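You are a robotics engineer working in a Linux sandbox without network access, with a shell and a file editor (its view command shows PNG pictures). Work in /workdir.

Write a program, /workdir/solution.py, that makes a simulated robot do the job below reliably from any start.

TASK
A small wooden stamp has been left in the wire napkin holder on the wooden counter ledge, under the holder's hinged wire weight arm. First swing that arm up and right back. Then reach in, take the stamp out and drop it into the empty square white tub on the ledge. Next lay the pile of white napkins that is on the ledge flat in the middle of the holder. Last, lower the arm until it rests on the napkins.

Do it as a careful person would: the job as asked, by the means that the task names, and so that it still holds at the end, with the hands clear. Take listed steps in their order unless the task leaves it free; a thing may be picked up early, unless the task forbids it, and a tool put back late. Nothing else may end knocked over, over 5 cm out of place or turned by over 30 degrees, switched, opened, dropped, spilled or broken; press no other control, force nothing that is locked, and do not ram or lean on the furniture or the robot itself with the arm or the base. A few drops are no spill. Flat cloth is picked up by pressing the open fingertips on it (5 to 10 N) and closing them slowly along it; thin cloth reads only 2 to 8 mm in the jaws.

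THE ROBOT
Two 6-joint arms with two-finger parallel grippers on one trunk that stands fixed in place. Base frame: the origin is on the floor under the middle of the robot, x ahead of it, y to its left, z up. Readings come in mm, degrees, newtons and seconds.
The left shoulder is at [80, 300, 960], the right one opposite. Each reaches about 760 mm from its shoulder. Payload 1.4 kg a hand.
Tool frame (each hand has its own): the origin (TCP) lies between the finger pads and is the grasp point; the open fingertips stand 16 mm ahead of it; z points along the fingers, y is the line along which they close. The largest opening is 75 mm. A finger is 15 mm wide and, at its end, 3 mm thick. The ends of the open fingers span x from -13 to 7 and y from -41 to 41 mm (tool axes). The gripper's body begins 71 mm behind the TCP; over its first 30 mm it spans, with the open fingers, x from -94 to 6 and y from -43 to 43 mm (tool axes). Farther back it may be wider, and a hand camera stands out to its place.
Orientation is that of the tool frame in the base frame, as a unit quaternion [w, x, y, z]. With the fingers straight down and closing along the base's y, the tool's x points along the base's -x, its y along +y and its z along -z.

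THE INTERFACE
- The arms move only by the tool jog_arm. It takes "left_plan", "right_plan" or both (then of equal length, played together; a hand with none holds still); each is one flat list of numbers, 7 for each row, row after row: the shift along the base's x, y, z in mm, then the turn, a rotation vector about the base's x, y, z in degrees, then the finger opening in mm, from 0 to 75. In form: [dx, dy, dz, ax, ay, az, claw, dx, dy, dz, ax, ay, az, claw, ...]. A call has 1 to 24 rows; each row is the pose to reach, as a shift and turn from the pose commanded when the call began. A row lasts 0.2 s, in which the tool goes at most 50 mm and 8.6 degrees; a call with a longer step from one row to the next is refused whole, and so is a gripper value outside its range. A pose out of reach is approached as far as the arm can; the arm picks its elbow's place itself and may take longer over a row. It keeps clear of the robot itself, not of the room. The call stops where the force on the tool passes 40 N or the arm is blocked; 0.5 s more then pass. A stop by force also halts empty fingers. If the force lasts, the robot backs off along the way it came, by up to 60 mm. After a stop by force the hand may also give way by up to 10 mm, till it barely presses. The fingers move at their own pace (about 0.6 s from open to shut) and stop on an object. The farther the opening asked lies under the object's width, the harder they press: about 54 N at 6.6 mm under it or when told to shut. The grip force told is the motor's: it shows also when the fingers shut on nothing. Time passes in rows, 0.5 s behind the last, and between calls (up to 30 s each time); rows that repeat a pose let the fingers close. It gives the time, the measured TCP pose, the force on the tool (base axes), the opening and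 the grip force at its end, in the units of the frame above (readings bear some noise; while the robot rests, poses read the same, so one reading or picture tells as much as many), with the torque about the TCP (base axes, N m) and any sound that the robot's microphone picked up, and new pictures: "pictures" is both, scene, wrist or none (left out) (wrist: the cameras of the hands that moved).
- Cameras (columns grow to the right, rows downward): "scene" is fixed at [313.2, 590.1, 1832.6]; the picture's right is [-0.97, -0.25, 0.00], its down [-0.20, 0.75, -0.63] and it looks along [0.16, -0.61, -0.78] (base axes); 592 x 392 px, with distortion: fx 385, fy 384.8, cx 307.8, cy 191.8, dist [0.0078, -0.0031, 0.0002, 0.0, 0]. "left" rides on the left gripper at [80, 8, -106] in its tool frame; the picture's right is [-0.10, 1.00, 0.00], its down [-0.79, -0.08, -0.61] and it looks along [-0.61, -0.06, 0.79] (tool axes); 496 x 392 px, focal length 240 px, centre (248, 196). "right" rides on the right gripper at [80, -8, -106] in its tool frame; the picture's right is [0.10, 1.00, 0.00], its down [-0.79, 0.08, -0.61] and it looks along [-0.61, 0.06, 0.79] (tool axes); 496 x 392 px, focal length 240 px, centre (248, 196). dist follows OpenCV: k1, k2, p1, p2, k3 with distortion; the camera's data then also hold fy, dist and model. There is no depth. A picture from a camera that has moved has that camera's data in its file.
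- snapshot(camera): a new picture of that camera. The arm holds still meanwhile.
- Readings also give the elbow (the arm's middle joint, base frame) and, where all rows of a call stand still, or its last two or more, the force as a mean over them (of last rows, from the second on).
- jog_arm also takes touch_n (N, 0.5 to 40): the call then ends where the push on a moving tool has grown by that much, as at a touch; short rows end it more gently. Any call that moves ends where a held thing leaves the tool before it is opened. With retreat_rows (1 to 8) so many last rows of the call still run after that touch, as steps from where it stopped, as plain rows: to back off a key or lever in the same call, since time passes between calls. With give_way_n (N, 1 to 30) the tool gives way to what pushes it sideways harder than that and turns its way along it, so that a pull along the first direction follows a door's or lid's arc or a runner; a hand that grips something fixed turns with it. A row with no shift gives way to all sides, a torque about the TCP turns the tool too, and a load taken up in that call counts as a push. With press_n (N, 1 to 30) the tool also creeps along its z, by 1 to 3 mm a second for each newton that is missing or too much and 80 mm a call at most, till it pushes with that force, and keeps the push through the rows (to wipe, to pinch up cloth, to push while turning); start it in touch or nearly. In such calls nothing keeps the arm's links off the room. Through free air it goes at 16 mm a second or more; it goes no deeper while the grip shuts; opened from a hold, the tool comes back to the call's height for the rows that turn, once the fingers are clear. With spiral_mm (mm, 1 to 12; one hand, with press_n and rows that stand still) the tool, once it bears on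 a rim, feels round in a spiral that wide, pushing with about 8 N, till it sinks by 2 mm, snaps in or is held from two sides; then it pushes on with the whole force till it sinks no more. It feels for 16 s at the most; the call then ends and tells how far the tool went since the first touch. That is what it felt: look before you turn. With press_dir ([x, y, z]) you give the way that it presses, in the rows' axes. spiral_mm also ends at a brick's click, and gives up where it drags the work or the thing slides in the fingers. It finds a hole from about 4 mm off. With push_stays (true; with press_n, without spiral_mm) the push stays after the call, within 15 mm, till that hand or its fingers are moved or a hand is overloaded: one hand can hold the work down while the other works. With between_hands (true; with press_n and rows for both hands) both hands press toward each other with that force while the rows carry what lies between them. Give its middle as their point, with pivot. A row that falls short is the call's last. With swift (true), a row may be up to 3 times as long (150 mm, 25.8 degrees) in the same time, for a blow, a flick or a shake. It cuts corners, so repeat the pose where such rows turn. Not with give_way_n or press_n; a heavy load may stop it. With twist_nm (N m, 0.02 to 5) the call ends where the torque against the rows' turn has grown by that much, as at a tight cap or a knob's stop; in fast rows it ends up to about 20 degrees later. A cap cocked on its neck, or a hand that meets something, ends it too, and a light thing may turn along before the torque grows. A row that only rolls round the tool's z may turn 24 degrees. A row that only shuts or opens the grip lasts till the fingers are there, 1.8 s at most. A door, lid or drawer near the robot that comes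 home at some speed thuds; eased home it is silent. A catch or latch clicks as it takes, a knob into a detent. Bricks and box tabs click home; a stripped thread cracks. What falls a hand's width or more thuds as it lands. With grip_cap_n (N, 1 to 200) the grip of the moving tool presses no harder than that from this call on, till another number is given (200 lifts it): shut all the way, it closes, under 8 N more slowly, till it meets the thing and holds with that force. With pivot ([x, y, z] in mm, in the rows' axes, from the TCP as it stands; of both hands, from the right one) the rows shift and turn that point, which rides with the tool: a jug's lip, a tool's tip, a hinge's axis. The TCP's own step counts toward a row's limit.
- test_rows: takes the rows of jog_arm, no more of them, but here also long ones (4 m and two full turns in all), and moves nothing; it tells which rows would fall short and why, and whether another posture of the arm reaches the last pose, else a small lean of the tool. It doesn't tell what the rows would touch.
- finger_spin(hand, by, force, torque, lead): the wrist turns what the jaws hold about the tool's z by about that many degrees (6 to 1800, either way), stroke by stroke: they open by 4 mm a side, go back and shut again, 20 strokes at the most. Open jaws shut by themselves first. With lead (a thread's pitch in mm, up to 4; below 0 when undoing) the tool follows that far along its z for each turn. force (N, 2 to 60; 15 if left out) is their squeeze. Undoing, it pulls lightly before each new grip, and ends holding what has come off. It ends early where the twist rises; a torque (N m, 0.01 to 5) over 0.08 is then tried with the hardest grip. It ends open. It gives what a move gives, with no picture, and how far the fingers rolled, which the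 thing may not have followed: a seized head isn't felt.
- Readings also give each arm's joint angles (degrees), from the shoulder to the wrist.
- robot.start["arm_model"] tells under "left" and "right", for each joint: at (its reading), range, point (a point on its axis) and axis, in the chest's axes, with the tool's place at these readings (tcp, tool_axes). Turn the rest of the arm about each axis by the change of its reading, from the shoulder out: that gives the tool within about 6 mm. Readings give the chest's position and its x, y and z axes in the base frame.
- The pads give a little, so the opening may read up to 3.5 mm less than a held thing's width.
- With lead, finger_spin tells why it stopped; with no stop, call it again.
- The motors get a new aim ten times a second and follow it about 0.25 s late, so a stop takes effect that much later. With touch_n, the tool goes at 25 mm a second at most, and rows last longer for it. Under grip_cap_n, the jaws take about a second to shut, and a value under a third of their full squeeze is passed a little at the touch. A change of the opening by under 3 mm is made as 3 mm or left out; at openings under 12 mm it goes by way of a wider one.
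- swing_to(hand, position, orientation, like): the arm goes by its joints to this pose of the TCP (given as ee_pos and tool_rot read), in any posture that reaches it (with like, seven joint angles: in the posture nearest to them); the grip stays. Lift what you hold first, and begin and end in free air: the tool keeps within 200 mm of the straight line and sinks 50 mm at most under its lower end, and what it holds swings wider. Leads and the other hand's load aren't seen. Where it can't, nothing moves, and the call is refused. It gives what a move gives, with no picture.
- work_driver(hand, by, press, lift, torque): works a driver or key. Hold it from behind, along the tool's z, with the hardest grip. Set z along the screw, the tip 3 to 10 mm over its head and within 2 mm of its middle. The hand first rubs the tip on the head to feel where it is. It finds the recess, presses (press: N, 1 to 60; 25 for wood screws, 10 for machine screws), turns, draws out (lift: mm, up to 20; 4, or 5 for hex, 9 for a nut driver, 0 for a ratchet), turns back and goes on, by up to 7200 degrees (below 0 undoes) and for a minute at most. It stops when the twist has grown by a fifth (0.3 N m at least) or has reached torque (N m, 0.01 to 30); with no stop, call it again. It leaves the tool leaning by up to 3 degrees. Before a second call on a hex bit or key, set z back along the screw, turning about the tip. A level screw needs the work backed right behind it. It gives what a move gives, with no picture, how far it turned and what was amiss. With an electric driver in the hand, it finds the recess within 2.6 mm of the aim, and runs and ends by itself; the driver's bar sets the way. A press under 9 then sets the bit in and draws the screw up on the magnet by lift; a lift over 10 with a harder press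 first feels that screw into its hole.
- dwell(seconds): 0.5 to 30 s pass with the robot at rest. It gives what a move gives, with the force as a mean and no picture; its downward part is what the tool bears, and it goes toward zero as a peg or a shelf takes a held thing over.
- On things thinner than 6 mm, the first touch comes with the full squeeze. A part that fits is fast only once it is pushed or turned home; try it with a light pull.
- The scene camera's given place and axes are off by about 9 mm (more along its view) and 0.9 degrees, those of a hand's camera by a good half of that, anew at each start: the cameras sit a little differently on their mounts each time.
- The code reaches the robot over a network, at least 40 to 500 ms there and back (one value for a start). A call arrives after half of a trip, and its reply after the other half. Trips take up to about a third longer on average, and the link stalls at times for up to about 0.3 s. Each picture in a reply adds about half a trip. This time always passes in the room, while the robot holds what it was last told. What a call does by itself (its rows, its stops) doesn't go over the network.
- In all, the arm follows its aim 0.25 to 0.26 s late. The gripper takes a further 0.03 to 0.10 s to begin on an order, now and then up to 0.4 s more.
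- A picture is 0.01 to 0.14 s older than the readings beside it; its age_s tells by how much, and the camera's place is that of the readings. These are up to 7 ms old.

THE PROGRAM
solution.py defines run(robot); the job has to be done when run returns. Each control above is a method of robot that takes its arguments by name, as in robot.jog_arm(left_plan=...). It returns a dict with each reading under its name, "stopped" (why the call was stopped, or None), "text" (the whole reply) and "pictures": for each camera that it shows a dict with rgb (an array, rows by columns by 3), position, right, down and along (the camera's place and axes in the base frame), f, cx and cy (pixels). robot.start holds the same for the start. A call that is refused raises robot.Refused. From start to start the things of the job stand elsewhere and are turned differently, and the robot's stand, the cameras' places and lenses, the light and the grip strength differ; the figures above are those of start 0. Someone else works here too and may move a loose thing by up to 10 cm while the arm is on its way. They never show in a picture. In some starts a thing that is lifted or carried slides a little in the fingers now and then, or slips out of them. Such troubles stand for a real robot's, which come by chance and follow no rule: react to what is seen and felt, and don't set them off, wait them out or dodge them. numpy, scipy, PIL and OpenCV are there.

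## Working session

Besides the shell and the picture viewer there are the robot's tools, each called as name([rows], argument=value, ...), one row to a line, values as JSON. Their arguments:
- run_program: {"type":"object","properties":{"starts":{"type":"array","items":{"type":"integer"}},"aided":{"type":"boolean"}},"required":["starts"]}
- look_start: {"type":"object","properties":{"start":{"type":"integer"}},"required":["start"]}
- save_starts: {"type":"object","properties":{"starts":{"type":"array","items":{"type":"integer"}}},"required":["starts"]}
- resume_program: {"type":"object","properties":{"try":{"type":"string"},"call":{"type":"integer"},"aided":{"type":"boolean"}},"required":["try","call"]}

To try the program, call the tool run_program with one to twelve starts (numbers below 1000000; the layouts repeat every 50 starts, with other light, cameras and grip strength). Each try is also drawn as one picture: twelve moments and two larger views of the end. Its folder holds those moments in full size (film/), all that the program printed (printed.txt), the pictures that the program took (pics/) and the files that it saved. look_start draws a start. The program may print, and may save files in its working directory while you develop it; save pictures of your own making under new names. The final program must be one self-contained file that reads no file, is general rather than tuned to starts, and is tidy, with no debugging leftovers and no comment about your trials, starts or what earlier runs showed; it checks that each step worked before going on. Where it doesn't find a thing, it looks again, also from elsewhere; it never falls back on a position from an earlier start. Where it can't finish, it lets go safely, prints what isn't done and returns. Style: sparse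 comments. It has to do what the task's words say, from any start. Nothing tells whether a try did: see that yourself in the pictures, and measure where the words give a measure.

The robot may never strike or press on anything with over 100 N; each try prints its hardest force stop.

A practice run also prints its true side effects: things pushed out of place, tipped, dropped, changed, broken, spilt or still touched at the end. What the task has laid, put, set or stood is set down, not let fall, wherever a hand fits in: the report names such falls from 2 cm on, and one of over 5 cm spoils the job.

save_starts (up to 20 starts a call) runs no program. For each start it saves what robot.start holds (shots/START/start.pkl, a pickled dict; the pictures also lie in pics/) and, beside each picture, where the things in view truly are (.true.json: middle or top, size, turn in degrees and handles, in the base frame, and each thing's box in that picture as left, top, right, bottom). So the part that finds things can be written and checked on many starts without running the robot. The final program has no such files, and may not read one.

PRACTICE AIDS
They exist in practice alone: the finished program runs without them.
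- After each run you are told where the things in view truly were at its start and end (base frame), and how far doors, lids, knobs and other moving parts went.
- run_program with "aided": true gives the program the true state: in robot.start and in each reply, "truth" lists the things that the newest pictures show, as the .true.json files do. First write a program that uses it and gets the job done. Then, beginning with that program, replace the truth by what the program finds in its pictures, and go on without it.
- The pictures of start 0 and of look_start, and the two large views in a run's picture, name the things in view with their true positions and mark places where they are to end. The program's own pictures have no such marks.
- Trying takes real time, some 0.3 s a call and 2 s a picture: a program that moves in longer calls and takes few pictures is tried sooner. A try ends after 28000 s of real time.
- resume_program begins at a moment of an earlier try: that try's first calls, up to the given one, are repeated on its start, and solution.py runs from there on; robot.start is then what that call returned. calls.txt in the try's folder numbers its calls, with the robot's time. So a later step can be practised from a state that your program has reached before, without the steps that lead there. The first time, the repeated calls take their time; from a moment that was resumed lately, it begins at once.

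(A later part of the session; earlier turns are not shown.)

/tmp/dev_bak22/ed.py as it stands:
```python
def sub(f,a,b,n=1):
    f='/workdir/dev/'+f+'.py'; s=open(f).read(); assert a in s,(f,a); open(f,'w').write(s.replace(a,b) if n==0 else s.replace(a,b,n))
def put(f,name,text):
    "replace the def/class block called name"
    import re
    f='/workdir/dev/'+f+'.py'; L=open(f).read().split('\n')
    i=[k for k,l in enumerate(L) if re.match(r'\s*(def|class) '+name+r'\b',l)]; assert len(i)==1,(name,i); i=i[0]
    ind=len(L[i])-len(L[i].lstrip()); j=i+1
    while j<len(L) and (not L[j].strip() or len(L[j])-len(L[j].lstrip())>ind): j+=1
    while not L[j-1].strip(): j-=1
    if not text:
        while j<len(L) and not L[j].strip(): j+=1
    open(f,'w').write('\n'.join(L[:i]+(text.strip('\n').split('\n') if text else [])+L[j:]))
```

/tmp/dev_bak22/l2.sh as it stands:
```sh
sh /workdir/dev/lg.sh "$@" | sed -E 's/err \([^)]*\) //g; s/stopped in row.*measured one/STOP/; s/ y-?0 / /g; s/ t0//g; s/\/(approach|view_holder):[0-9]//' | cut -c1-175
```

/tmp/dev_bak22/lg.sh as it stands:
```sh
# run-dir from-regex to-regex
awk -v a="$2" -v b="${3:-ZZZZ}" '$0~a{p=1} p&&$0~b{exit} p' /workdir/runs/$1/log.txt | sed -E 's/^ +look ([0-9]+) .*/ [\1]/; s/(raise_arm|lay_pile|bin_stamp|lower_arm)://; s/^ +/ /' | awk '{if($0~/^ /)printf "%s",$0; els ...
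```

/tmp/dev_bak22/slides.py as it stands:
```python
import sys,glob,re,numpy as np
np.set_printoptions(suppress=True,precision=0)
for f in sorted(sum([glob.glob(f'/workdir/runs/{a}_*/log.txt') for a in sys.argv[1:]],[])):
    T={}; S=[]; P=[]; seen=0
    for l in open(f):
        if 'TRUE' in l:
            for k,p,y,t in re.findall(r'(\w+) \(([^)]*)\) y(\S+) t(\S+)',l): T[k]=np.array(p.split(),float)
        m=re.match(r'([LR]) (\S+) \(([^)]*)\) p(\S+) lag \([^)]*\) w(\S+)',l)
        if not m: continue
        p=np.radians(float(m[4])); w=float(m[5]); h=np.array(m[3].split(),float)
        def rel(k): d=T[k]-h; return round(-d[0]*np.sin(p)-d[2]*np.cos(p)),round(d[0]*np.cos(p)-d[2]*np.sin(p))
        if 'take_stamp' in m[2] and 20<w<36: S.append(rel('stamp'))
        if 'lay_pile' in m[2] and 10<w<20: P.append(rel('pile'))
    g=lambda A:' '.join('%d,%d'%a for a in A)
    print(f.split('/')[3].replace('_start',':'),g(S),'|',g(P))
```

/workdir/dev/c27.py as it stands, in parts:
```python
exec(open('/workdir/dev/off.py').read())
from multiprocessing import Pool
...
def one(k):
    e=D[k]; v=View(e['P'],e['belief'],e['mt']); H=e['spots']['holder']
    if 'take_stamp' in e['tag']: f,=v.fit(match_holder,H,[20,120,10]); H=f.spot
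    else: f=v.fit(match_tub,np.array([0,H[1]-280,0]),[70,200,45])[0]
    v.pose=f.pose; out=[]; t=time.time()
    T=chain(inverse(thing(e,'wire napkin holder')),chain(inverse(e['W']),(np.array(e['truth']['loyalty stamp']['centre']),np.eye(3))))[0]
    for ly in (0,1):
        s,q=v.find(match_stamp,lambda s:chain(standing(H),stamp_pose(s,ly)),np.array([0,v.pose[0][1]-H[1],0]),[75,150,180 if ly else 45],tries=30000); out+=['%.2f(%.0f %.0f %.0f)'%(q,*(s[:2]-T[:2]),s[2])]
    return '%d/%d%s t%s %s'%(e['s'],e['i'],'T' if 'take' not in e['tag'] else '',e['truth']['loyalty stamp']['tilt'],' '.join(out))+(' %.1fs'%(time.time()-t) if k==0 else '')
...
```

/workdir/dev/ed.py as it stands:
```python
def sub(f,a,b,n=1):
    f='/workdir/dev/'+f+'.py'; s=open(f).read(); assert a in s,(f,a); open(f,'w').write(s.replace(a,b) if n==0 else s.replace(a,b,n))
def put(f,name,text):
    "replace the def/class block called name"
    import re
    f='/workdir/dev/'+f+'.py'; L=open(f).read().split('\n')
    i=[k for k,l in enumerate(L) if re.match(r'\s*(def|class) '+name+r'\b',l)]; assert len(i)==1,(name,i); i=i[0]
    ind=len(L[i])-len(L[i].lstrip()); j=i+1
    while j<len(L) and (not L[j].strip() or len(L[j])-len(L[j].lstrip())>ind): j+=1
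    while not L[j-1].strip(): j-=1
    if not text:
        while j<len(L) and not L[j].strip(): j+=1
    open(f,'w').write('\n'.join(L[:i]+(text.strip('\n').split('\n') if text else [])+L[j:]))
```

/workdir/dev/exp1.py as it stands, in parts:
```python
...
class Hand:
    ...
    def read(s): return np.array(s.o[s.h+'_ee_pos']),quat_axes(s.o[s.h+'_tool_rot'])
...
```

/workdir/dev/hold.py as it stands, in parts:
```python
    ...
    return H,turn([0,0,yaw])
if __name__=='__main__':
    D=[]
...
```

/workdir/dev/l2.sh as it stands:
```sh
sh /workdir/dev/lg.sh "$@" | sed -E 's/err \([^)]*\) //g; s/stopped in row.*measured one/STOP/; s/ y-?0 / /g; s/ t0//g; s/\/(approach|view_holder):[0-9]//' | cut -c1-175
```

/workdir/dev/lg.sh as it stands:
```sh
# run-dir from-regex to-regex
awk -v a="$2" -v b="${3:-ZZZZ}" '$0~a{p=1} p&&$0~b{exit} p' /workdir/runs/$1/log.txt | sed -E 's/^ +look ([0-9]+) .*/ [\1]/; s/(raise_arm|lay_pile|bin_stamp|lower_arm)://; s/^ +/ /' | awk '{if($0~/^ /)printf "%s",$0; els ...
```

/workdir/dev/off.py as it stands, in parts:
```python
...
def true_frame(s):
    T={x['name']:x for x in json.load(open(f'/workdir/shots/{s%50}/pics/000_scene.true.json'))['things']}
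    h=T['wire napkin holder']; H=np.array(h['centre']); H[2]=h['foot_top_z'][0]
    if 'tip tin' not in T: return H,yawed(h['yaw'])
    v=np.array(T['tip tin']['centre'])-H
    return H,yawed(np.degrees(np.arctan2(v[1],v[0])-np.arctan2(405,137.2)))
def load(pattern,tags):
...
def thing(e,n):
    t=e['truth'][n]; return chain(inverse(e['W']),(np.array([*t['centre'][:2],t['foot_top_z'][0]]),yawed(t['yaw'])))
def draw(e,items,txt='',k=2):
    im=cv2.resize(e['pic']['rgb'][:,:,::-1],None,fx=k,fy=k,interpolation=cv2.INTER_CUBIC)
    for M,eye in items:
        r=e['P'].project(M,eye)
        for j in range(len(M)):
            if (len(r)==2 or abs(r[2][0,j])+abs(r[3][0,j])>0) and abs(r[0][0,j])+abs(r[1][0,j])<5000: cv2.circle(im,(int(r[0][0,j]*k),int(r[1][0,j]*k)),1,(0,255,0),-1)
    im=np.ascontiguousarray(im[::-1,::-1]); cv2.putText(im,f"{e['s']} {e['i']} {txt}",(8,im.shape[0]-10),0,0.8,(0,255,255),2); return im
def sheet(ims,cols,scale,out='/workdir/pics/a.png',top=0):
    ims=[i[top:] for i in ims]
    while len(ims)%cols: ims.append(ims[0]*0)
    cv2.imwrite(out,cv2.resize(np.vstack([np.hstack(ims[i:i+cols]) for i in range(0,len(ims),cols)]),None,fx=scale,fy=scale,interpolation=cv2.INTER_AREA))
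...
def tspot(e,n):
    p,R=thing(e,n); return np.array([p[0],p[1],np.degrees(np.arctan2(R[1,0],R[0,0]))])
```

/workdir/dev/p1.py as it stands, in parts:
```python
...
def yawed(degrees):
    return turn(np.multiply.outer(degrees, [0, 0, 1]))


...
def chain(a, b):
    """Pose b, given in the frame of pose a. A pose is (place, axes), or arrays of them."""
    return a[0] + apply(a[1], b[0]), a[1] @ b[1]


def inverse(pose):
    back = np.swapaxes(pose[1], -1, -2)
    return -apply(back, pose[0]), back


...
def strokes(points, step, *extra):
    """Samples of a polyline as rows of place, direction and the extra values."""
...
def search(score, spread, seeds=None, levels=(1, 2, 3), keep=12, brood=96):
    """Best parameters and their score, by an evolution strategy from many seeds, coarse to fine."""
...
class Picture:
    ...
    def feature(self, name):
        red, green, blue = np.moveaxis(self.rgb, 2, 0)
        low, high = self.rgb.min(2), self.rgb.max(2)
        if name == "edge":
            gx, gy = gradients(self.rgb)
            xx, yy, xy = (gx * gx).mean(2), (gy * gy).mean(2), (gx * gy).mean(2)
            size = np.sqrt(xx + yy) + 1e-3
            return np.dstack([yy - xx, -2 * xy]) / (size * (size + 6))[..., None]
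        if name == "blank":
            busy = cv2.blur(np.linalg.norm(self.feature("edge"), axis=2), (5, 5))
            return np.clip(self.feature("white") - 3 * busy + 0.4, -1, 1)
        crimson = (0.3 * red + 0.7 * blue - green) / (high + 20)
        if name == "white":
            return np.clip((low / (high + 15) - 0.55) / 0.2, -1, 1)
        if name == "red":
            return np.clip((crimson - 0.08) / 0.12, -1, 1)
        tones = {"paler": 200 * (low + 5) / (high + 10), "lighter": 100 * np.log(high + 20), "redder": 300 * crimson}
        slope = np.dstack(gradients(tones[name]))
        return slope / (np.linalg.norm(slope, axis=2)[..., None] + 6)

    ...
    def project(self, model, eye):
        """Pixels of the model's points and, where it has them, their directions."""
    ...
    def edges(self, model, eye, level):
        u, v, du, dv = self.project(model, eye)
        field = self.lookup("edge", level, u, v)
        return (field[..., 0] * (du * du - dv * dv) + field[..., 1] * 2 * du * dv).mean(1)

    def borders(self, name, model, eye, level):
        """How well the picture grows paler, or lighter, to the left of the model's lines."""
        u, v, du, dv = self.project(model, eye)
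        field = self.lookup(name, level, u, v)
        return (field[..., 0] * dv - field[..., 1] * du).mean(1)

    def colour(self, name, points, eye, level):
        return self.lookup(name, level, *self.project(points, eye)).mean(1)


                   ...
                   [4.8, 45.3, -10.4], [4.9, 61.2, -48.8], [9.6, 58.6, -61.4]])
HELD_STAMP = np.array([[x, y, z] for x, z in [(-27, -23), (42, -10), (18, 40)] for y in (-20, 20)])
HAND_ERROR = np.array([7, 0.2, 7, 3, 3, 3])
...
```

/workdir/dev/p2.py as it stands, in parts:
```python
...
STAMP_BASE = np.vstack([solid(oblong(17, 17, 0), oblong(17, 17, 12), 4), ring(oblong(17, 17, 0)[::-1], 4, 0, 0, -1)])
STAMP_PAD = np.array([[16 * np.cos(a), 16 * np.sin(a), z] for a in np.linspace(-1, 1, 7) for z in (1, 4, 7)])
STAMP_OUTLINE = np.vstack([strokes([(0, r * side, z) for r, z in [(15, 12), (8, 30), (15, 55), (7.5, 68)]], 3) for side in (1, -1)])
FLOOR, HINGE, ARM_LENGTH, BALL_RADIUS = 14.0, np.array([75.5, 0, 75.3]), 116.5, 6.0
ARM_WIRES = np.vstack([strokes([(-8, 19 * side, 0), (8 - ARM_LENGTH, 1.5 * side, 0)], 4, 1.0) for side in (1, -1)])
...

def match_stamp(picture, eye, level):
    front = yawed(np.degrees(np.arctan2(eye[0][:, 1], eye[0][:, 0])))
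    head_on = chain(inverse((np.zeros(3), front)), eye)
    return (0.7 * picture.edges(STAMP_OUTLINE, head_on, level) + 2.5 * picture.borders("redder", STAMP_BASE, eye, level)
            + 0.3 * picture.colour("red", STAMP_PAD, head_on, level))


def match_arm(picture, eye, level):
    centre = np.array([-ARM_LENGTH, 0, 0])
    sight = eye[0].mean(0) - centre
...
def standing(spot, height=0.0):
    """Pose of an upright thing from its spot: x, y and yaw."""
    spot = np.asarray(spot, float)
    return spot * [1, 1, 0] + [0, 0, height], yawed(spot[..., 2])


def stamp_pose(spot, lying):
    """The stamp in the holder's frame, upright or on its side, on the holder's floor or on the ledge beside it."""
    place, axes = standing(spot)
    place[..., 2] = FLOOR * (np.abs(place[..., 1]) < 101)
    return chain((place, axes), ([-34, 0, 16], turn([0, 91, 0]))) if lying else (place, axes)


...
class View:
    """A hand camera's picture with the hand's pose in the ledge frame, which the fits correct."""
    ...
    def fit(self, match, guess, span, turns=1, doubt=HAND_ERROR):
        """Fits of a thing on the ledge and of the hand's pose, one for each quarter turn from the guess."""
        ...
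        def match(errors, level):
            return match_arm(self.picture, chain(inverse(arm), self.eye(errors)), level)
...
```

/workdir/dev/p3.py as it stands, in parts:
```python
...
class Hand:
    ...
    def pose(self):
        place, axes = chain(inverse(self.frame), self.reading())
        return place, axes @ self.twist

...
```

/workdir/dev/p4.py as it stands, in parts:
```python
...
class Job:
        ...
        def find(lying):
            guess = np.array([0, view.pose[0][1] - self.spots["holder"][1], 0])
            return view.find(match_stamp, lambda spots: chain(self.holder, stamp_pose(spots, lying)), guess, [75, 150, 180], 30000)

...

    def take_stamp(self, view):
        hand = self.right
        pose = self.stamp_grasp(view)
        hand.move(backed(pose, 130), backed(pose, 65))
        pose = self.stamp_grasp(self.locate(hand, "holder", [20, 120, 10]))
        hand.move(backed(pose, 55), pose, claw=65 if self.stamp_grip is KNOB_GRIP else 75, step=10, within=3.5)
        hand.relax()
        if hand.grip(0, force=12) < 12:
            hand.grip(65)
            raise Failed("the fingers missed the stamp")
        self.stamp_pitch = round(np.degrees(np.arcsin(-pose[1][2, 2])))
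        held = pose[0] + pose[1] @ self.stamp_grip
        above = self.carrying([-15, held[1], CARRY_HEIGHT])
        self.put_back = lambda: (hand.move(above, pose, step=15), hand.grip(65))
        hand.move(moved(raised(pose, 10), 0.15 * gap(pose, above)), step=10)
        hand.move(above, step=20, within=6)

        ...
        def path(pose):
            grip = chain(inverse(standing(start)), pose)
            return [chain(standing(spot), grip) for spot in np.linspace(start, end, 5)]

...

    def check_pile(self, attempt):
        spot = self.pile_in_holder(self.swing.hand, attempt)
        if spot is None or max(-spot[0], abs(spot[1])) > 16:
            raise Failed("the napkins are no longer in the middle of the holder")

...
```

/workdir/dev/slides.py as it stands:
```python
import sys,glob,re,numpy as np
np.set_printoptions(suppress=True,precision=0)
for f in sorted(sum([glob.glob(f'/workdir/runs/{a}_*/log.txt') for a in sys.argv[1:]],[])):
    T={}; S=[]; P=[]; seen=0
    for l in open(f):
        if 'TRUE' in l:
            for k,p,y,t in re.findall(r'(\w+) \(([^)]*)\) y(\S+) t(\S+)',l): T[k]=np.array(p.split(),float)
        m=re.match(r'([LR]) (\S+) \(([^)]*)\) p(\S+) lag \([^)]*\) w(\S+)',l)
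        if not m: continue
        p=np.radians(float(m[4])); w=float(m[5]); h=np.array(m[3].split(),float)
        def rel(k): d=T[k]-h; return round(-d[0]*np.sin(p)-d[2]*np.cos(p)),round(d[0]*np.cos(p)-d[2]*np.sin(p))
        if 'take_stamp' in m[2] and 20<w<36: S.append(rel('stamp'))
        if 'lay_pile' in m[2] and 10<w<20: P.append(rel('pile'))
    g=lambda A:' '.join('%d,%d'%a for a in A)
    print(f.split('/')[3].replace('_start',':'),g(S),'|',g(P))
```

```bash
cd /workdir && for s in 128 90 91 94 96 97; do echo == $s;  sh dev/l2.sh 023_start$s 'test drop' 'lay_pile' | grep -v 'withdraw:.*w[0-9.]*$' | grep -E 'take_stamp|TRUE|FAILED' | sed -E 's/R [0-9]\///; s/take_stamp//; s/fit holder [^q]*q/h/; s/fit tub [^q]*q/t/' | head -$( [ $s = 91 ] && echo 22 || echo 9); done
```

```text
== 128
FAILED test drop
:3 (-29 -11.6 58) p26 lag (0.6 0.4 -1.0) w75.0 [15] h 1.04 find stamp (14.0 -48 55) q 0.57 find stamp (59 -44 -24) q 0.84 TRUE holder (
:5 (51 -40 32) p30 lag (-0.9 -1.1 -3.0) w75.0 TRUE stamp (32 -52 30) y70 t91
:6 (50 -39 33) p30 lag (1.0 -0.6 -1.1) w75.0 TRUE arm 95.6 holder (2.8 2.3 45) stamp (34 -39 30) y91 t91
:7 (50 -39 34) p29 lag (1.0 -0.3 -2.1) w30.0 TRUE stamp (21 -43 51) y95 t92
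:14 (37 -42 55) p31 lag (2.0 0.6 6.2) w29.8 TRUE stamp (-38 -58 175) y116 t92
:15 (-24 -46 180) p30 lag (2.2 1.9 -2.3) w29.8 TRUE stamp (-70 -252 177) y106 t106
drop_stamp:6 (-62 -241 176) p45 lag (-0.4 -1.1 3.4) w29.8 [16] t 0.90 TRUE stamp (-14.3 -274 86) y103 t109 tub (4.0 -265 50) y150
drop_stamp:10 (2.0 -264 79) p44 lag (0.5 0.6 -2.9) w29.8 TRUE stamp (-15.3 -274 86) y103 t109 tub (4.1 -266 50) y150
== 90
FAILED test drop
stamp_in_tub:6 (-17.0 -225 171) p55 lag (-1.4 -0.1 3.9) w75.0 [13] t 1.04 share 0.00 TRUE tub (0.3 -201 50) y37
:3 (-31 -7.0 67) p34 lag (-0.5 -0.3 -1.2) w75.0 [15] h 0.78 find stamp (61 65 129) q 0.56 find stamp (15.1 61 101) q 0.87
:5 (12.0 33 30) p34 lag (-0.8 1.1 -0.9) w75.0
:6 (13.4 31 32) p34 lag (-1.4 1.7 -1.9) w75.0 TRUE stamp (13.3 56 30) y-85 t91
:7 (12.5 32 33) p34 lag (-0.5 0.7 -2.4) w68.3 TRUE stamp (6.5 59 60) y-25 t90
:14 (5.5 35 62) p33 lag (0.9 -0.9 -1.0) w68.3 TRUE stamp (-24 58 175) y29 t84
:15 (-23 34 175) p23 lag (1.5 0.5 1.3) w68.3 TRUE stamp (-55 -204 175) y-175 t100
drop_stamp:6 (-60 -228 177) p51 lag (-2.0 -0.4 3.5) w68.3 [16] t 0.93 TRUE stamp (-59 -177 180) y-173 t100
== 91
FAILED test drop
:3 (-36 -43 80) p42 lag (-0.3 -0.3 -6.2) w75.1 [15] h 0.87 find stamp (78 -96 -115) q 0.45 find stamp (7.8 -81 186) q 0.76 TRUE arm 9
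:5 (5.2 -89 34) p37 lag (0.5 -4.1 -3.5) w75.1 TRUE arm 98.3 holder (-2.4 -18.9 45) y7 stamp (59 -84 30) y-174 t91
:5 (5.7 -92 30) p37 lag (0.0 -1.1 -0.0) w74.7
:6 (5.9 -92 32) p37 lag (-0.2 -0.5 -2.3) w75.1 TRUE stamp (52 -79 30) y-138 t91
:7 (5.7 -93 33) p37 lag (-0.0 1.1 -3.4) w11.5
:8 (5.6 -93 34) p37 lag (0.1 0.6 -3.6) w64.8
FAILED the fingers missed the stamp
:3 (-31 -44 65) p34 lag (-0.7 -0.5 0.6) w74.7 [19] h 0.90 find stamp (27 -99 134) q 0.36 find stamp (59 -78 49) q 1.02 TRUE arm 105.3 h
:5 (37 -116 55) p39 lag (20 2.4 -25) w74.0
:5 (37 -117 55) p39 lag (21 2.5 -25) w73.6
:5 (37 -117 55) p39 lag (21 2.5 -25) w73.6
:5 (36 -117 55) p40 lag (22 2.5 -25) w73.6
:5 (36 -117 56) p40 lag (22 2.6 -26) w73.3
:5 (35 -117 56) p40 lag (22 2.6 -26) w73.3
:6 (33 -117 59) p40 lag (2.7 0.4 -3.5) w74.4 TRUE holder (-31 -111 45) y42 stamp (37 -113 30) y-64 t91 tub (39 -294 50) y-180
:7 (32 -111 54) p40 lag (3.1 -5.8 1.1) w3.7
:8 (36 -113 57) p40 lag (-0.4 -3.3 -1.1) w65.5
FAILED the fingers missed the stamp TRUE stamp (38 -113 30) y-67 t91
:3 (-1.9 -86 65) p33 lag (-3.9 -1.4 1.0) w75.1 [23] h 0.77 find stamp (51 99 -68) q 0.11 find stamp (47 -82 74) q 0.62 TRUE holder (-14.
:5 (50 -140 45) p34 lag (5.8 -16.2 -15.7) w74.4 TRUE tub (38 -305 50) y-179
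:5 (50 -141 45) p34 lag (5.8 -15.2 -15.5) w74.4 TRUE holder (-14.8 -136 45) y22
== 94
FAILED test drop
:3 (-19.1 -35 64) p33 lag (-1.8 -1.8 2.5) w74.9 [15] h 0.79 find stamp (10.9 -82 -43) q 0.70 find stamp (-22 -73 -187) q 0.77 TRUE arm 
:5 (-25 -64 36) p42 lag (-0.4 -3.0 -5.2) w74.9 TRUE arm 97.0 holder (1.0 -15.0 46) y7 stamp (34 -98 31) y61 t91
:5 (-24 -65 29) p42 lag (-1.2 -1.3 1.8) w74.9
:6 (-24 -65 29) p42 lag (-0.6 -0.3 -0.1) w74.9
:7 (-25 -66 29) p42 lag (0.3 0.2 -0.5) w0.0
:8 (-25 -66 29) p42 lag (0.3 0.3 -0.5) w65.4
FAILED the fingers missed the stamp
:3 (-55 -24 75) p41 lag (-1.2 -0.1 -1.0) w74.9 [19] h 1.03 find stamp (11.9 -79 53) q 0.67 find stamp (15.0 -101 -72) q 0.86 TRUE arm
== 96
FAILED test drop
:3 (-53 2.7 68) p38 lag (2.9 0.4 1.6) w75.0 [14] h 1.20 find stamp (53 -13.5 -97) q 0.58 find stamp (17.5 -29 -146) q 0.76 TRUE arm 9
:5 (10.3 -16.2 32) p42 lag (-0.3 -0.6 -1.5) w75.0
:6 (9.6 -15.5 33) p42 lag (0.7 -0.7 -0.9) w75.0 TRUE arm 97.4 holder (-0.8 -4.0 45) y-1 stamp (67 -9.9 30) y-129 t92
:7 (10.1 -14.7 32) p41 lag (0.3 -1.5 0.2) w0.3
:8 (10.4 -15.2 33) p41 lag (-0.1 -1.0 -1.1) w65.5
FAILED the fingers missed the stamp
:3 (-28 -21 65) p34 lag (-0.4 0.4 0.7) w75.0 [18] h 1.05 find stamp (112 -30 -184) q 0.57 find stamp (73 -4.3 55) q 0.90 TRUE arm 89.4 
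:5 (50 -1.4 55) p31 lag (18.0 -4.6 -26) w75.0 TRUE arm 89.3 holder (15.2 -4.3 45) y2
== 97
FAILED test drop
:3 (-28 21 60) p30 lag (1.9 1.1 1.3) w74.4 [15] h 0.81 find stamp (18.6 61 12.0) q 0.59 find stamp (-42 54 169) q 0.71 TRUE holder (2.
:5 (-46 39 32) p42 lag (-0.1 0.5 -1.3) w74.4
:6 (-46 40 35) p42 lag (0.4 -0.6 -3.0) w74.4
:7 (-45 41 32) p42 lag (-0.9 -1.7 -0.6) w0.0
:8 (-45 41 33) p42 lag (-0.9 -1.8 -0.7) w64.8
FAILED the fingers missed the stamp
FAILED the stamp is not in sight
:3 (-36 35 67) p34 lag (0.5 -0.8 -1.5) w74.7 [22] h 0.80 find stamp (9.9 67 -47) q 0.62 find stamp (-6.8 29 -102) q 0.81
```

```bash
cd /workdir && cat > dev/c28.py <<'EOF'
exec(open('/workdir/dev/off.py').read())
import os
from multiprocessing import Pool
D=load('023_start*',lambda t,i:'bin_stamp:5' in t)+load('021_start83',lambda t,i:'bin_stamp:5' in t)
D=[e for e in D if e['truth']['loyalty stamp']['tilt']>45 and e['truth']['loyalty stamp']['centre'][2]>900]
def prep(k):
    e=D[k]; v=View(e['P'],e['belief'],e['mt']); f,=v.fit(match_holder,e['spots']['holder'],[20,120,10]); return tuple(f)
if not os.path.exists('/tmp/ly.pkl'):
    with Pool(2) as p: pickle.dump(p.map(prep,range(len(D))),open('/tmp/ly.pkl','wb'))
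for e,f in zip(D,pickle.load(open('/tmp/ly.pkl','rb'))):
    e['H']=standing(f[0]); e['v']=View(e['P'],f[1],e['mt']); e['q']=f[2]
    e['T']=chain(inverse(thing(e,'wire napkin holder')),chain(inverse(e['W']),(np.array(e['truth']['loyalty stamp']['centre']),np.eye(3))))[0]
D=[e for e in D if abs(tspot(e,'wire napkin holder')[2])<10]
def one(k):
    e=D[k]; v=e['v']; pl=lambda s:chain(e['H'],stamp_pose(s,1))
    s,q=v.find(match_stamp,pl,np.array([0,v.pose[0][1]-e['H'][0][1],0]),[75,150,180],tries=30000)
    s2,q2=v.find(match_stamp,pl,e['T']*[1,1,0],[4,4,180])
    return s,q,s2,q2
if __name__=='__main__':
    with Pool(2) as p: R=p.map(one,range(len(D)))
    ims=[]
    for e,(s,q,s2,q2) in zip(D,R):
        print(e['s'],e['i'],e['T'][:2].round(),'%.2f'%q,(s-e['T']*[1,1,0]).round(),'%.2f'%q2,(s2-e['T']*[1,1,0]).round(),end=' | ')
        eye=chain(inverse(chain(e['H'],stamp_pose(s,1))),e['v'].eye())
        u,w=e['P'].project(np.array([[0,0,25.]]),eye); im=draw(e,[(STAMP_BASE,eye),(strokes([(0,0,12),(0,0,68)],4),eye)])
        u=int(np.clip(992-2*u[0,0],150,842)); w=int(np.clip(784-2*w[0,0],110,674)); im=im[w-110:w+110,u-150:u+150].copy(); cv2.putText(im,f"{e['s']} {e['i']}",(4,16),0,0.6,(0,255,255),2); ims.append(im)
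    sheet(ims,6,0.85)
EOF
OMP_NUM_THREADS=1 python dev/c28.py
```

```text
128 14 [ 23. -58.] 0.94 [  5.   3. -42.] 0.94 [  5.   3. -42.] | 128 15 [ 23. -58.] 0.84 [ 35.  15. -24.] 0.78 [  4.  -6. -49.] | 90 14 [13. 56.] 1.03 [ 0.  3. 99.] 1.03 [  0.   3. 100.] | 90 15 [13. 56.] 0.87 [  2.   5. 101.] 0.87 [  3.   5. 101.] | 91 14 [ 59. -74.] 0.65 [-51.  17. 155.] 0.56 [  1.  -6. -23.] | 91 15 [ 59. -74.] 0.76 [-51.  -6. 186.] 0.73 [ 8. -2.  7.] | 91 18 [ 46. -66.] 0.69 [-24.  23.  99.] 0.54 [ 7.  5. 41.] | 91 19 [ 46. -66.] 1.02 [ 12. -12.  49.] 1.02 [ 12. -12.  49.] | 94 14 [ 23. -87.] 0.72 [  5.   1. -37.] 0.73 [  5.   1. -37.] | 94 15 [ 23. -87.] 0.77 [ -45.   13. -187.] 0.76 [ 11.   1. -18.] | 94 18 [ 23. -86.] 0.83 [  3.   2. -45.] 0.83 [  3.   2. -45.] | 94 19 [ 23. -86.] 0.86 [ -8. -15. -72.] 0.86 [ -8. -15. -72.] | 96 13 [61. -4.] 0.87 [ -53.   -8. -178.] 0.79 [ 8. -7. -3.] | 96 14 [61. -4.] 0.76 [ -43.  -25. -146.] 0.74 [ 5.  6. 33.] | 96 17 [67. -4.] 0.81 [ -45.  -26. -169.] 0.92 [ 2.  6. 59.] | 96 18 [67. -4.] 0.90 [ 6. -0. 55.] 0.90 [ 6. -0. 55.] | 96 22 [49.  2.] 0.97 [ 6.  3. 57.] 0.97 [ 6.  3. 57.] | 96 23 [49.  2.] 0.72 [-43.   2. 149.] 0.65 [ 9.  9. 25.] | 96 27 [51.  4.] 0.87 [ 2.  3. 60.] 0.87 [ 2.  3. 60.] | 96 30 [51.  3.] 0.76 [ -36.  -44. -135.] 0.91 [ 4.  5. 61.] | 96 31 [51.  3.] 0.92 [ 7.  0. 60.] 0.92 [ 8.  0. 60.] | 97 14 [17. 78.] 0.91 [ 11. -11.  14.] 0.91 [ 11. -11.  14.] | 97 15 [17. 78.] 0.71 [-60. -24. 169.] 0.68 [ 5.  9. 57.] | 97 18 [17. 77.] 0.29 [ -84. -470.   83.] 0.86 [ 11. -11.  14.] | 97 21 [17. 77.] 0.85 [-9.  7. 76.] 0.85 [-9.  7. 76.] | 97 22 [17. 77.] 0.81 [ -24.  -49. -102.] 0.77 [16. -3. 22.] | 97 25 [17. 77.] 0.85 [ -48.  -27. -166.] 0.83 [-16.   7.  85.] | 97 26 [17. 77.] 0.84 [ -21.  -43. -113.] 0.81 [ -32.   -5. -199.]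 | 97 29 [36. 81.] 0.16 [ -58. -431. -107.] 0.98 [-7.  2. 89.] | 83 14 [ 44. -50.] 0.99 [  7.   2. -44.] 0.99 [  7.   2. -44.] | 83 17 [ 44. -50.] 1.05 [  6.  -2. -46.] 1.05 [  6.  -2. -46.] | 83 18 [ 44. -50.] 0.89 [  8.   1. -46.] 0.89 [  8.   1. -46.] | 83 21 [ 44. -50.] 1.15 [  6.   1. -46.] 1.15 [  6.   1. -46.] | 
```

View /workdir/pics/a.png

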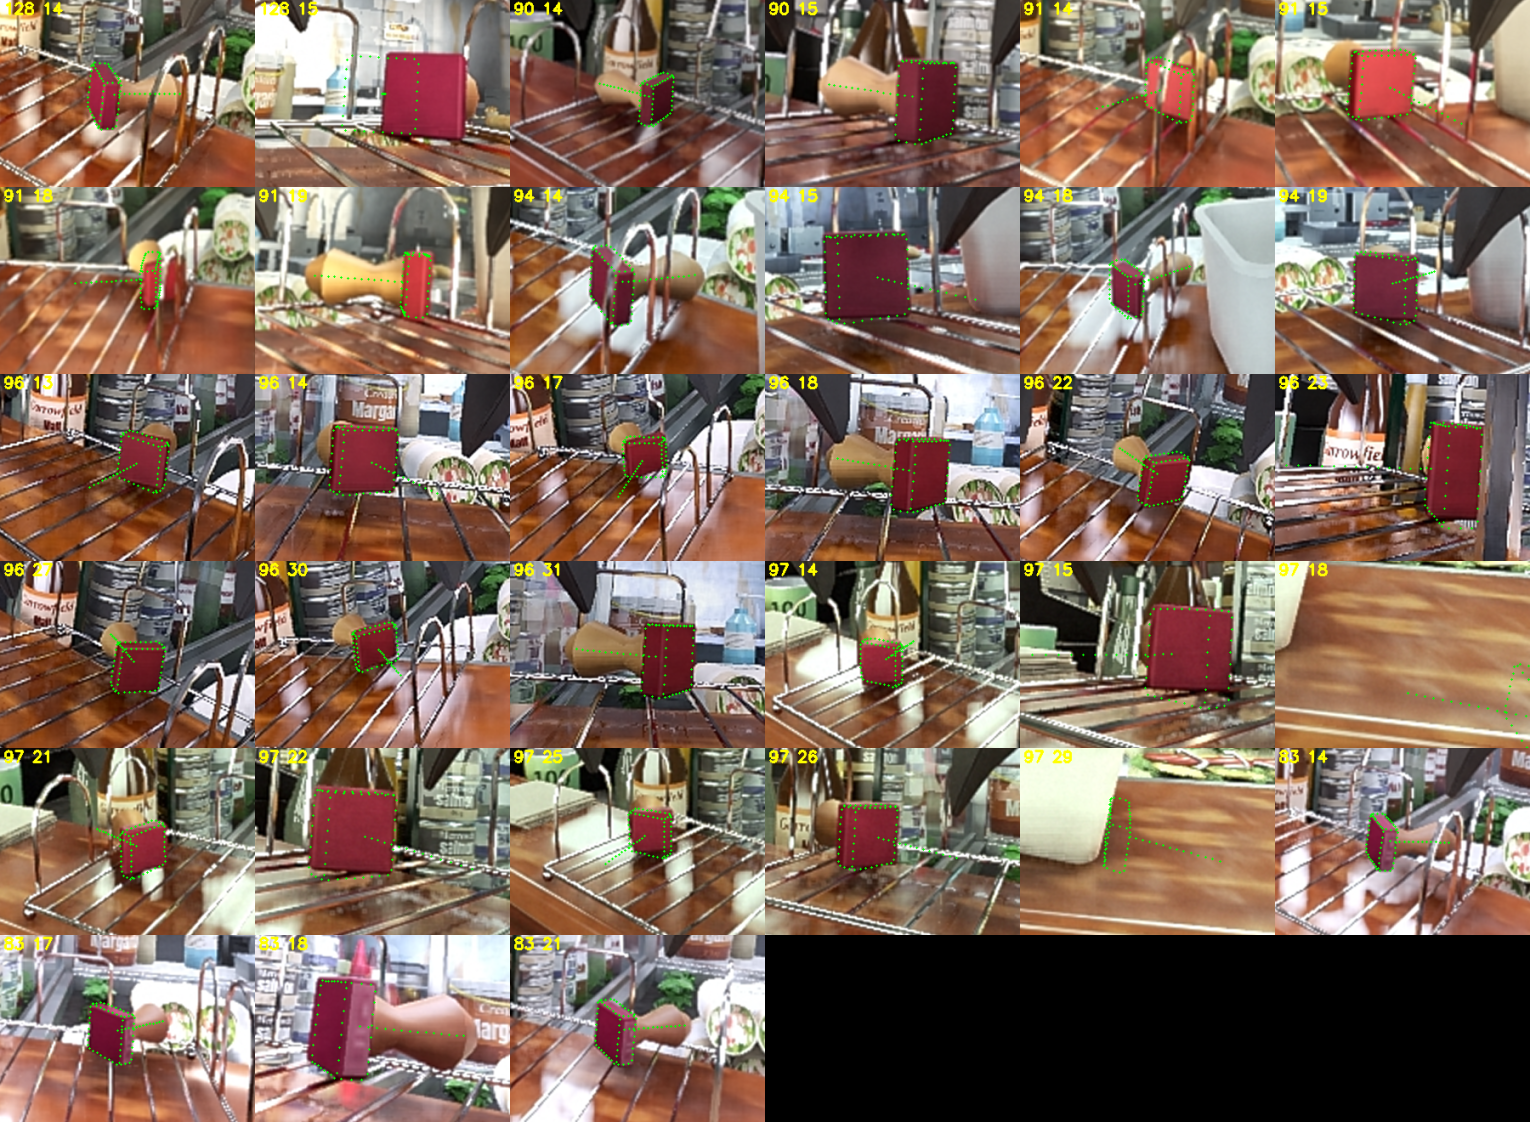

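```bash
cd /workdir && sh dev/l2.sh 023_start94 'lower_arm' 'missed the weight' | head -24;  sh dev/l2.sh 023_start92 'take_stamp:15' 'withdraw' | head -6; sh dev/l2.sh 023_start128 'test drop' 'lay_pile' | grep -A5 'drop_stamp:10'; sh dev/l2.sh 023_start90 'test drop' 'lay_pile' | grep -A6 'drop_stamp:6'; python dev/slides.py 023 | cut -c1-60
```

```text
L 2/park_all:5 (-273 327 199) p46 lag (0.1 0.1 -3.1) w74.9
R 2 (-105 -101 133) p48 lag (-1.3 -0.0 2.5) w74.9 [33] fit holder (-10.3 -32 17.8) q 0.91
R 3 (-88 -60 123) p32 lag (-1.5 2.9 -1.9) w60.4 [34] fit holder (-9.3 -33 17.7) q 0.76
R 3 (-70 -56 110) p32 lag (-2.9 3.0 0.4) w45.2 [35] fit holder (-9.3 -36 17.7) q 0.74
R 4 (-22 -44 213) p10 lag (-5.2 2.0 -0.2) w45.2
R 5 (28 -25 200) p10 lag (-0.5 0.4 2.8) w55.5 [36] fit_arm (0.2 0.8 -10.4) q 0.62
R 5 (45 -18.7 190) p10 lag (-0.7 0.2 -1.2) w55.5 [37] fit_arm (0.4 0.1 -0.1) q 0.59
R 6 (48 -18.6 186) p10 lag (0.5 1.5 2.8) w55.5
R 6 (51 -16.7 188) p10 lag (0.1 0.5 0.3) w55.5
R 6 (54 -14.9 188) p10 lag (-0.5 -0.4 -0.1) w55.5
R 6 (56 -14.0 186) p10 lag (0.1 -0.5 0.8) w55.5
R 6 (59 -14.3 189) p10 lag (0.4 0.8 -2.2) w55.5
R 6 (61 -13.0 183) p10 lag (1.2 0.3 2.5) w55.5
R 6 (65 -11.2 186) p10 lag (0.2 -0.6 -0.4) w55.5
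R 6 (67 -10.3 186) p10 lag (0.4 -0.6 -1.3) w55.5
R 6 (70 -10.0 185) p10 lag (0.4 -0.0 -1.8) w55.5
R 6 (70 -9.9 184) p10 lag (2.9 0.7 -3.4) w55.5
R 6 (70 -9.8 184) p10 lag (5.3 1.4 -4.9) w55.1
R 7 (69 -9.9 185) p10 lag (0.8 0.0 -0.6) w55.1 TRUE arm 104.7 holder (-10.1 -42 46) y18
R 7 (68 -7.2 186) p10 lag (2.8 -2.6 -1.7) w0.0


R 5/take_stamp:15 (-11.8 -15.9 159) p36 lag (0.6 0.5 -3.6) w28.0 TRUE stamp (-18.6 -37 119) y5 t1
R 6 (-15.1 -44 113) p43 lag (2.0 2.1 5.6) w28.0 TRUE arm 96.3 holder (2.0 -0.0 45) stamp (-341 665 -885) y17 t25
R 6 (-14.8 -44 113) p43 lag (1.7 2.2 5.5) w44.8 heard: thud
FAILED test drop TRUE stamp (-417 633 -939) y-65 t91

R 6/drop_stamp:10 (2.0 -264 79) p44 lag (0.5 0.6 -2.9) w29.8 TRUE stamp (-15.3 -274 86) y103 t109 tub (4.1 -266 50) y150
R 6/drop_stamp:11 (1.4 -265 80) p44 lag (0.5 1.0 -0.3) w29.8 TRUE stamp (13.0 -242 23) y100 t100 tub (3.2 -268 50) y150
R 6/drop_stamp:12 (1.5 -265 80) p44 lag (0.5 1.4 -0.2) w39.9
R 6/drop_stamp:13 (3.3 -263 173) p38 lag (-0.8 0.2 -0.9) w39.9
R 7/stamp_in_tub:6 (-23 -237 174) p50 lag (-0.6 -0.8 1.2) w75.0 [17] fit tub (1.3 -262 -30) q 0.76 share 0.12

R 6/drop_stamp:6 (-60 -228 177) p51 lag (-2.0 -0.4 3.5) w68.3 [16] fit tub (-3.2 -223 36) q 0.93 TRUE stamp (-59 -177 180) y-173 t100
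R 6/drop_stamp:6 (-62 -200 179) p48 lag (-0.1 0.9 0.7) w68.3 [17] fit tub (-4.4 -221 37) q 0.90 TRUE stamp (0.7 -197 74) y-171 t100 tub (-2.5 -199 50) y36
R 6/drop_stamp:10 (-3.4 -221 73) p47 lag (0.0 -0.5 -2.9) w68.3 TRUE tub (-3.5 -199 50) y36
R 6/drop_stamp:11 (-3.5 -220 73) p47 lag (0.1 -0.3 0.3) w68.3 TRUE stamp (-8.8 -191 20) y-60 t91 tub (-14.6 -200 50) y32
R 6/drop_stamp:12 (-3.4 -220 73) p47 lag (-0.0 -0.4 0.1) w75.0
R 6/drop_stamp:13 (-2.4 -220 171) p39 lag (-1.2 -1.3 2.1) w75.0
R 7/stamp_in_tub:6 (-30 -197 177) p55 lag (0.3 1.4 -2.0) w75.0 [18] fit tub (-15.4 -219 32) q 1.04 share 0.07

023:128 -1,-5 0,-4 0,-5 1,-7 0,-6 11,-12 12,-12 11,-10 | 2,4
023:90 -3,-3 -3,-3 -2,-4 | 1,49 2,51 2,49 2,52 1,47 2,46 1,4
023:91 1,-2 1,-1 1,-1 30,12 | 
023:92 -3,-6 -2,-6 -3,-6 | 
023:94 -2,-2 -1,-2 -1,0 -17,27 -19,27 -22,20 -23,20 | 1,48 2
023:95 2,-5 3,-5 2,-5 3,-5 4,-5 3,-7 | 3,49 3,49 3,47 3,56 3
023:96 0,-5 0,-4 2,-3 | 
023:97 0,-1 -1,-1 -1,-3 | 
```

```bash
cd /workdir && cat > dev/jumps.py <<'EOF'
import sys,glob,re,numpy as np
n=0
for f in sorted(sum([glob.glob(f'/workdir/runs/{a}_*/log.txt') for a in sys.argv[1:]],[])):
    T={}; pend=[]; n+=1
    for l in open(f):
        if 'TRUE' in l:
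            for k,p,y,t in re.findall(r'(\w+) \(([^)]*)\) y(\S+) t(\S+)',l):
                p=np.array(p.split(),float)
                if k in T and np.linalg.norm((p-T[k])[:2])>20 and abs(p[2]-T[k][2])<3 and p[2]<60: pend.append((k,T[k][:2].round().tolist(),(p-T[k])[:2].round().tolist()))
                T[k]=p
        m=re.match(r'([LR]) (\S+) \(([^)]*)\)',l)
        if m:
            if pend and not re.search('drag|nudge',m[2]): print(f.split('/')[3],m[2],m[3],*pend)
            pend=[]
print(n)
EOF
python dev/jumps.py 015 016 019 020 021 022
```

```text
015_start1 bin_stamp:17 -35 -111 146 ('tub', [7.0, -196.0], [10.0, -65.0])
015_start1 bin_stamp:19/approach:4 8.5 -183 159 ('tub', [18.0, -261.0], [-3.0, -78.0])
015_start1 bin_stamp:19/approach:4 17.1 -259 161 ('tub', [14.0, -339.0], [-1.0, -82.0])
015_start1 bin_stamp:19/approach:4 17.5 -333 173 ('tub', [13.0, -421.0], [-0.0, -81.0])
015_start2 lay_pile:5/view_pile:4/approach:4 -55 288 91 ('pile', [-9.0, 296.0], [0.0, 60.0])
015_start2 lay_pile:5/view_pile:4/approach:4 -55 360 90 ('pile', [-9.0, 364.0], [0.0, 23.0])
015_start8 bin_stamp:17 -7.2 -187 166 ('holder', [2.0, -0.0], [-2.0, -47.0])
019_start13 lower_arm:10 -41 60 120 ('pile', [-3.0, -10.0], [-20.0, 5.0])
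019_start18 lower_arm:13 -74 64 69 ('pile', [4.0, -5.0], [-17.0, -26.0])
021_start82 bin_stamp:5/take_stamp:10/view_holder:4 -112 -21 135 ('tub', [-31.0, -219.0], [44.0, -74.0])
021_start85 bin_stamp:5/take_stamp:10/view_holder:4 -113 -51 135 ('tub', [-12.0, -277.0], [20.0, -64.0])
56
```

```bash
cd /workdir && cat > /tmp/e.py <<'EOF'
import sys; sys.path.insert(0,'/workdir/dev')
from ed import *
sub('p2','FLOOR, HINGE,','STAMP_KNOB = np.array([[x, y, 58] for x in (-7, 0, 7) for y in (-7, 0, 7)])\nFLOOR, HINGE,')
put('p2','match_stamp','''
def match_stamp(picture, eye, level):
    front = yawed(np.degrees(np.arctan2(eye[0][:, 1], eye[0][:, 0])))
    head_on = chain(inverse((np.zeros(3), front)), eye)
    knob_shown = np.clip(2 + 2 * eye[0][:, 2] / np.linalg.norm(eye[0], axis=1), 0, 1)
    return (0.7 * picture.edges(STAMP_OUTLINE, head_on, level) + 2.5 * picture.borders("redder", STAMP_BASE, eye, level)
            + 0.3 * picture.colour("red", STAMP_PAD, head_on, level)
            + 0.1 * knob_shown * (picture.colour("tan", STAMP_KNOB, eye, level) - 0.5))
''')
sub('p1','''        if name == "red":
''','''        if name == "tan":
            return np.clip(2 - np.hypot(green / (red + 1) - 0.66, (blue / (red + 1) - 0.45) / 2) / 0.08, -1, 1)
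        if name == "red":
''')
EOF
python /tmp/e.py; cat > /tmp/v.py <<'EOF'
exec(open('/workdir/dev/off.py').read())
D=load('02[0123]_start*',lambda t,i:'take_stamp' in t and 'view_holder' not in t and i<12)
out=[]
for e in D[::2]:
    v=View(e['P'],e['belief'],e['mt']); H=standing(e['spots']['holder'])
    s,q=v.find(match_stamp,lambda s:chain(H,stamp_pose(s,0)),np.zeros(3),[30,30,45])
    u,w=e['P'].project(STAMP_KNOB,chain(inverse(chain(H,stamp_pose(s,0))),v.eye())); c=np.median(e['P'].rgb[w[0].astype(int),u[0].astype(int)],0)
    u,w=e['P'].project(STAMP_KNOB*[3,6,0]+[-45,0,0],chain(inverse(H),v.eye())); d=np.median(e['P'].rgb[w[0].astype(int).clip(0,391),u[0].astype(int)],0)
    out.append('%.2f %.2f/%.2f %.2f q%.2f'%(*(c[1:]/c[0]),*(d[1:]/d[0]),q))
print(' | '.join(out))
EOF
OMP_NUM_THREADS=1 python /tmp/v.py; OMP_NUM_THREADS=1 python dev/c28.py | sed -E 's/[][.] +/ /g; s/\[//g; s/ +/ /g'
```

```text
0.69 0.42/0.60 0.37 q0.91 | 0.81 0.47/0.59 0.33 q0.81 | 0.85 0.57/0.65 0.35 q0.91 | 0.78 0.51/0.59 0.40 q0.78 | 0.73 0.32/0.85 0.55 q0.68 | 0.85 0.54/0.62 0.23 q0.77 | 0.81 0.50/0.58 0.32 q0.52 | 0.81 0.56/0.67 0.47 q0.74 | 0.79 0.49/0.69 0.54 q0.88 | 0.78 0.50/0.85 0.74 q0.80 | 0.82 0.66/0.52 0.27 q0.86 | 0.73 0.66/0.78 0.80 q1.02 | 0.77 0.40/0.59 0.31 q0.83 | 0.70 0.52/0.74 0.58 q0.88 | 0.72 0.54/0.54 0.47 q0.85 | 0.88 0.50/0.73 0.48 q0.57 | 0.69 0.43/0.66 0.54 q0.98 | 0.74 0.43/0.63 0.44 q0.90sed: -e expression #1, char 32: unterminated 's' command
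Exception ignored on flushing sys.stdout:
BrokenPipeError: [Errno 32] Broken pipe
```

```bash
cd /workdir && cat > /tmp/e.py <<'EOF'
import sys; sys.path.insert(0,'/workdir/dev')
from ed import *
sub('p1','''        if name == "tan":
            return np.clip(2 - np.hypot(green / (red + 1) - 0.66, (blue / (red + 1) - 0.45) / 2) / 0.08, -1, 1)
''','')
sub('p1','''        if name == "blank":
            busy = cv2.blur(np.linalg.norm(self.feature("edge"), axis=2), (5, 5))
            return np.clip(self.feature("white") - 3 * busy + 0.4, -1, 1)
''','''        if name in ("blank", "tan"):
            busy = cv2.blur(np.linalg.norm(self.feature("edge"), axis=2), (5, 5))
            tone = self.feature("white") if name == "blank" else np.minimum(1, (green / (red + 1) - 0.55) / 0.1)
            return np.clip(tone - 3 * busy + 0.4, -1, 1)
''')
sub('p2','0.1 * knob_shown * (picture.colour("tan", STAMP_KNOB, eye, level) - 0.5)','0.15 * knob_shown * (picture.colour("tan", STAMP_KNOB, eye, level) - 1)')
sub('p2','for x in (-7, 0, 7) for y in (-7, 0, 7)])','for x in (-7, 0, 7) for y in (-7, 0, 7) for z in (48, 56)])')
sub('p2','[[x, y, 58] for','[[x, y, z] for')
EOF
python /tmp/e.py; python - <<'EOF'
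s=open('/workdir/dev/c28.py').read()
s=s.replace("""print(e['s'],e['i'],e['T'][:2].round(),'%.2f'%q,(s-e['T']*[1,1,0]).round(),'%.2f'%q2,(s2-e['T']*[1,1,0]).round(),end=' | ')""","""print('%d/%d %.2f %.0f %.0f %.0f (%.2f)'%(e['s'],e['i'],q,*(s-e['T']*[1,1,0]),q2),end=' | ')""")
open('/workdir/dev/c28.py','w').write(s)
EOF
OMP_NUM_THREADS=1 python dev/c28.py; echo;  OMP_NUM_THREADS=1 python /tmp/v.py | grep -o 'q[0-9.]*' | tr '\n' ' '
```

```text
128/14 0.73 5 2 -43 (0.73) | 128/15 0.84 35 15 -24 (0.74) | 90/14 0.88 0 3 99 (0.88) | 90/15 0.74 2 5 101 (0.74) | 91/14 0.42 -0 24 40 (0.41) | 91/15 0.64 8 -2 6 (0.64) | 91/18 0.47 3 0 35 (0.47) | 91/19 0.89 12 -12 49 (0.89) | 94/14 0.52 5 1 -37 (0.52) | 94/15 0.73 8 -6 -35 (0.73) | 94/18 0.58 -35 43 129 (0.58) | 94/19 0.76 -8 -15 -71 (0.76) | 96/13 0.74 1 8 31 (0.74) | 96/14 0.69 8 -1 17 (0.69) | 96/17 0.66 18 -17 3 (0.84) | 96/18 0.78 7 -0 54 (0.78) | 96/22 0.90 6 3 56 (0.90) | 96/23 0.64 8 16 36 (0.64) | 96/27 0.79 3 2 58 (0.79) | 96/30 0.68 16 -10 22 (0.84) | 96/31 0.80 8 0 60 (0.80) | 97/14 0.82 11 -11 15 (0.82) | 97/15 0.68 51 -2 34 (0.64) | 97/18 0.19 -84 -470 83 (0.77) | 97/21 0.72 -9 7 73 (0.72) | 97/22 0.72 10 4 41 (0.72) | 97/25 0.74 11 -11 14 (0.71) | 97/26 0.75 18 -6 21 (0.75) | 97/29 0.07 -58 -432 -109 (0.87) | 83/14 0.76 7 3 -43 (0.76) | 83/17 0.90 6 -2 -44 (0.90) | 83/18 0.66 24 36 31 (0.65) | 83/21 0.94 6 1 -46 (0.94) | 
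q0.80 q0.79 q0.93 q0.75 q0.62 q0.83 q0.53 q0.74 q0.83 q0.76 q0.85 q0.80 q0.79 q0.78 q0.77 q0.62 q0.85 q0.81 
```

```bash
cd /workdir && cat > /tmp/v.py <<'EOF'
exec(open('/workdir/dev/off.py').read())
from multiprocessing import Pool
D=load('02[0123]_start*',lambda t,i:t.startswith('raise_arm:2/') and i<6)+load('021_start*',lambda t,i:t.startswith('check_pile'))
def one(k):
    e=D[k]; v=View(e['P'],e['belief'],e['mt']); f,=v.fit(match_holder,e['spots']['holder'],[20,120,10]); v.pose=f.pose; H=standing(f.spot)
    s,q=v.find(match_stamp,lambda s:chain(H,stamp_pose(s,0)),np.zeros(3),[60,85,45])
    return q,'%.2f(%.0f %.0f)'%(q,*s[:2])+'*'*('check' in e['tag'])
with Pool(2) as p: print(*[b for a,b in sorted(p.map(one,range(len(D))))])
EOF
OMP_NUM_THREADS=1 python /tmp/v.py
```

```text
-0.15(-54 -34)* -0.12(-19 -72)* -0.06(-56 -36)* -0.06(61 77)* -0.06(74 80)* -0.05(-50 43)* -0.04(-56 -36)* -0.01(64 73)* -0.00(59 76)* 0.13(25 80)* 0.34(-1 -11) 0.38(-1 -12) 0.43(-1 -11) 0.43(-1 -12) 0.43(-4 -11) 0.57(-1 -12) 0.59(-0 -9) 0.59(-3 -11) 0.61(-3 -11) 0.62(-1 -11) 0.63(-3 -12) 0.65(-0 -9) 0.65(-2 -11) 0.67(-1 -11) 0.68(-2 -11) 0.68(-3 -11) 0.68(-2 -11) 0.68(-0 -9) 0.69(-1 -11) 0.69(-1 -11) 0.69(-2 -11) 0.69(0 -12) 0.69(-1 -9) 0.70(-4 -11) 0.72(-1 -9) 0.72(-2 -10) 0.72(-2 -11) 0.73(-2 -12) 0.74(-3 -9) 0.76(1 -9) 0.80(-3 -10) 0.80(-2 -11) 0.81(-3 -10) 0.82(0 -9) 0.84(-1 -9) 0.86(-1 -9)
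```

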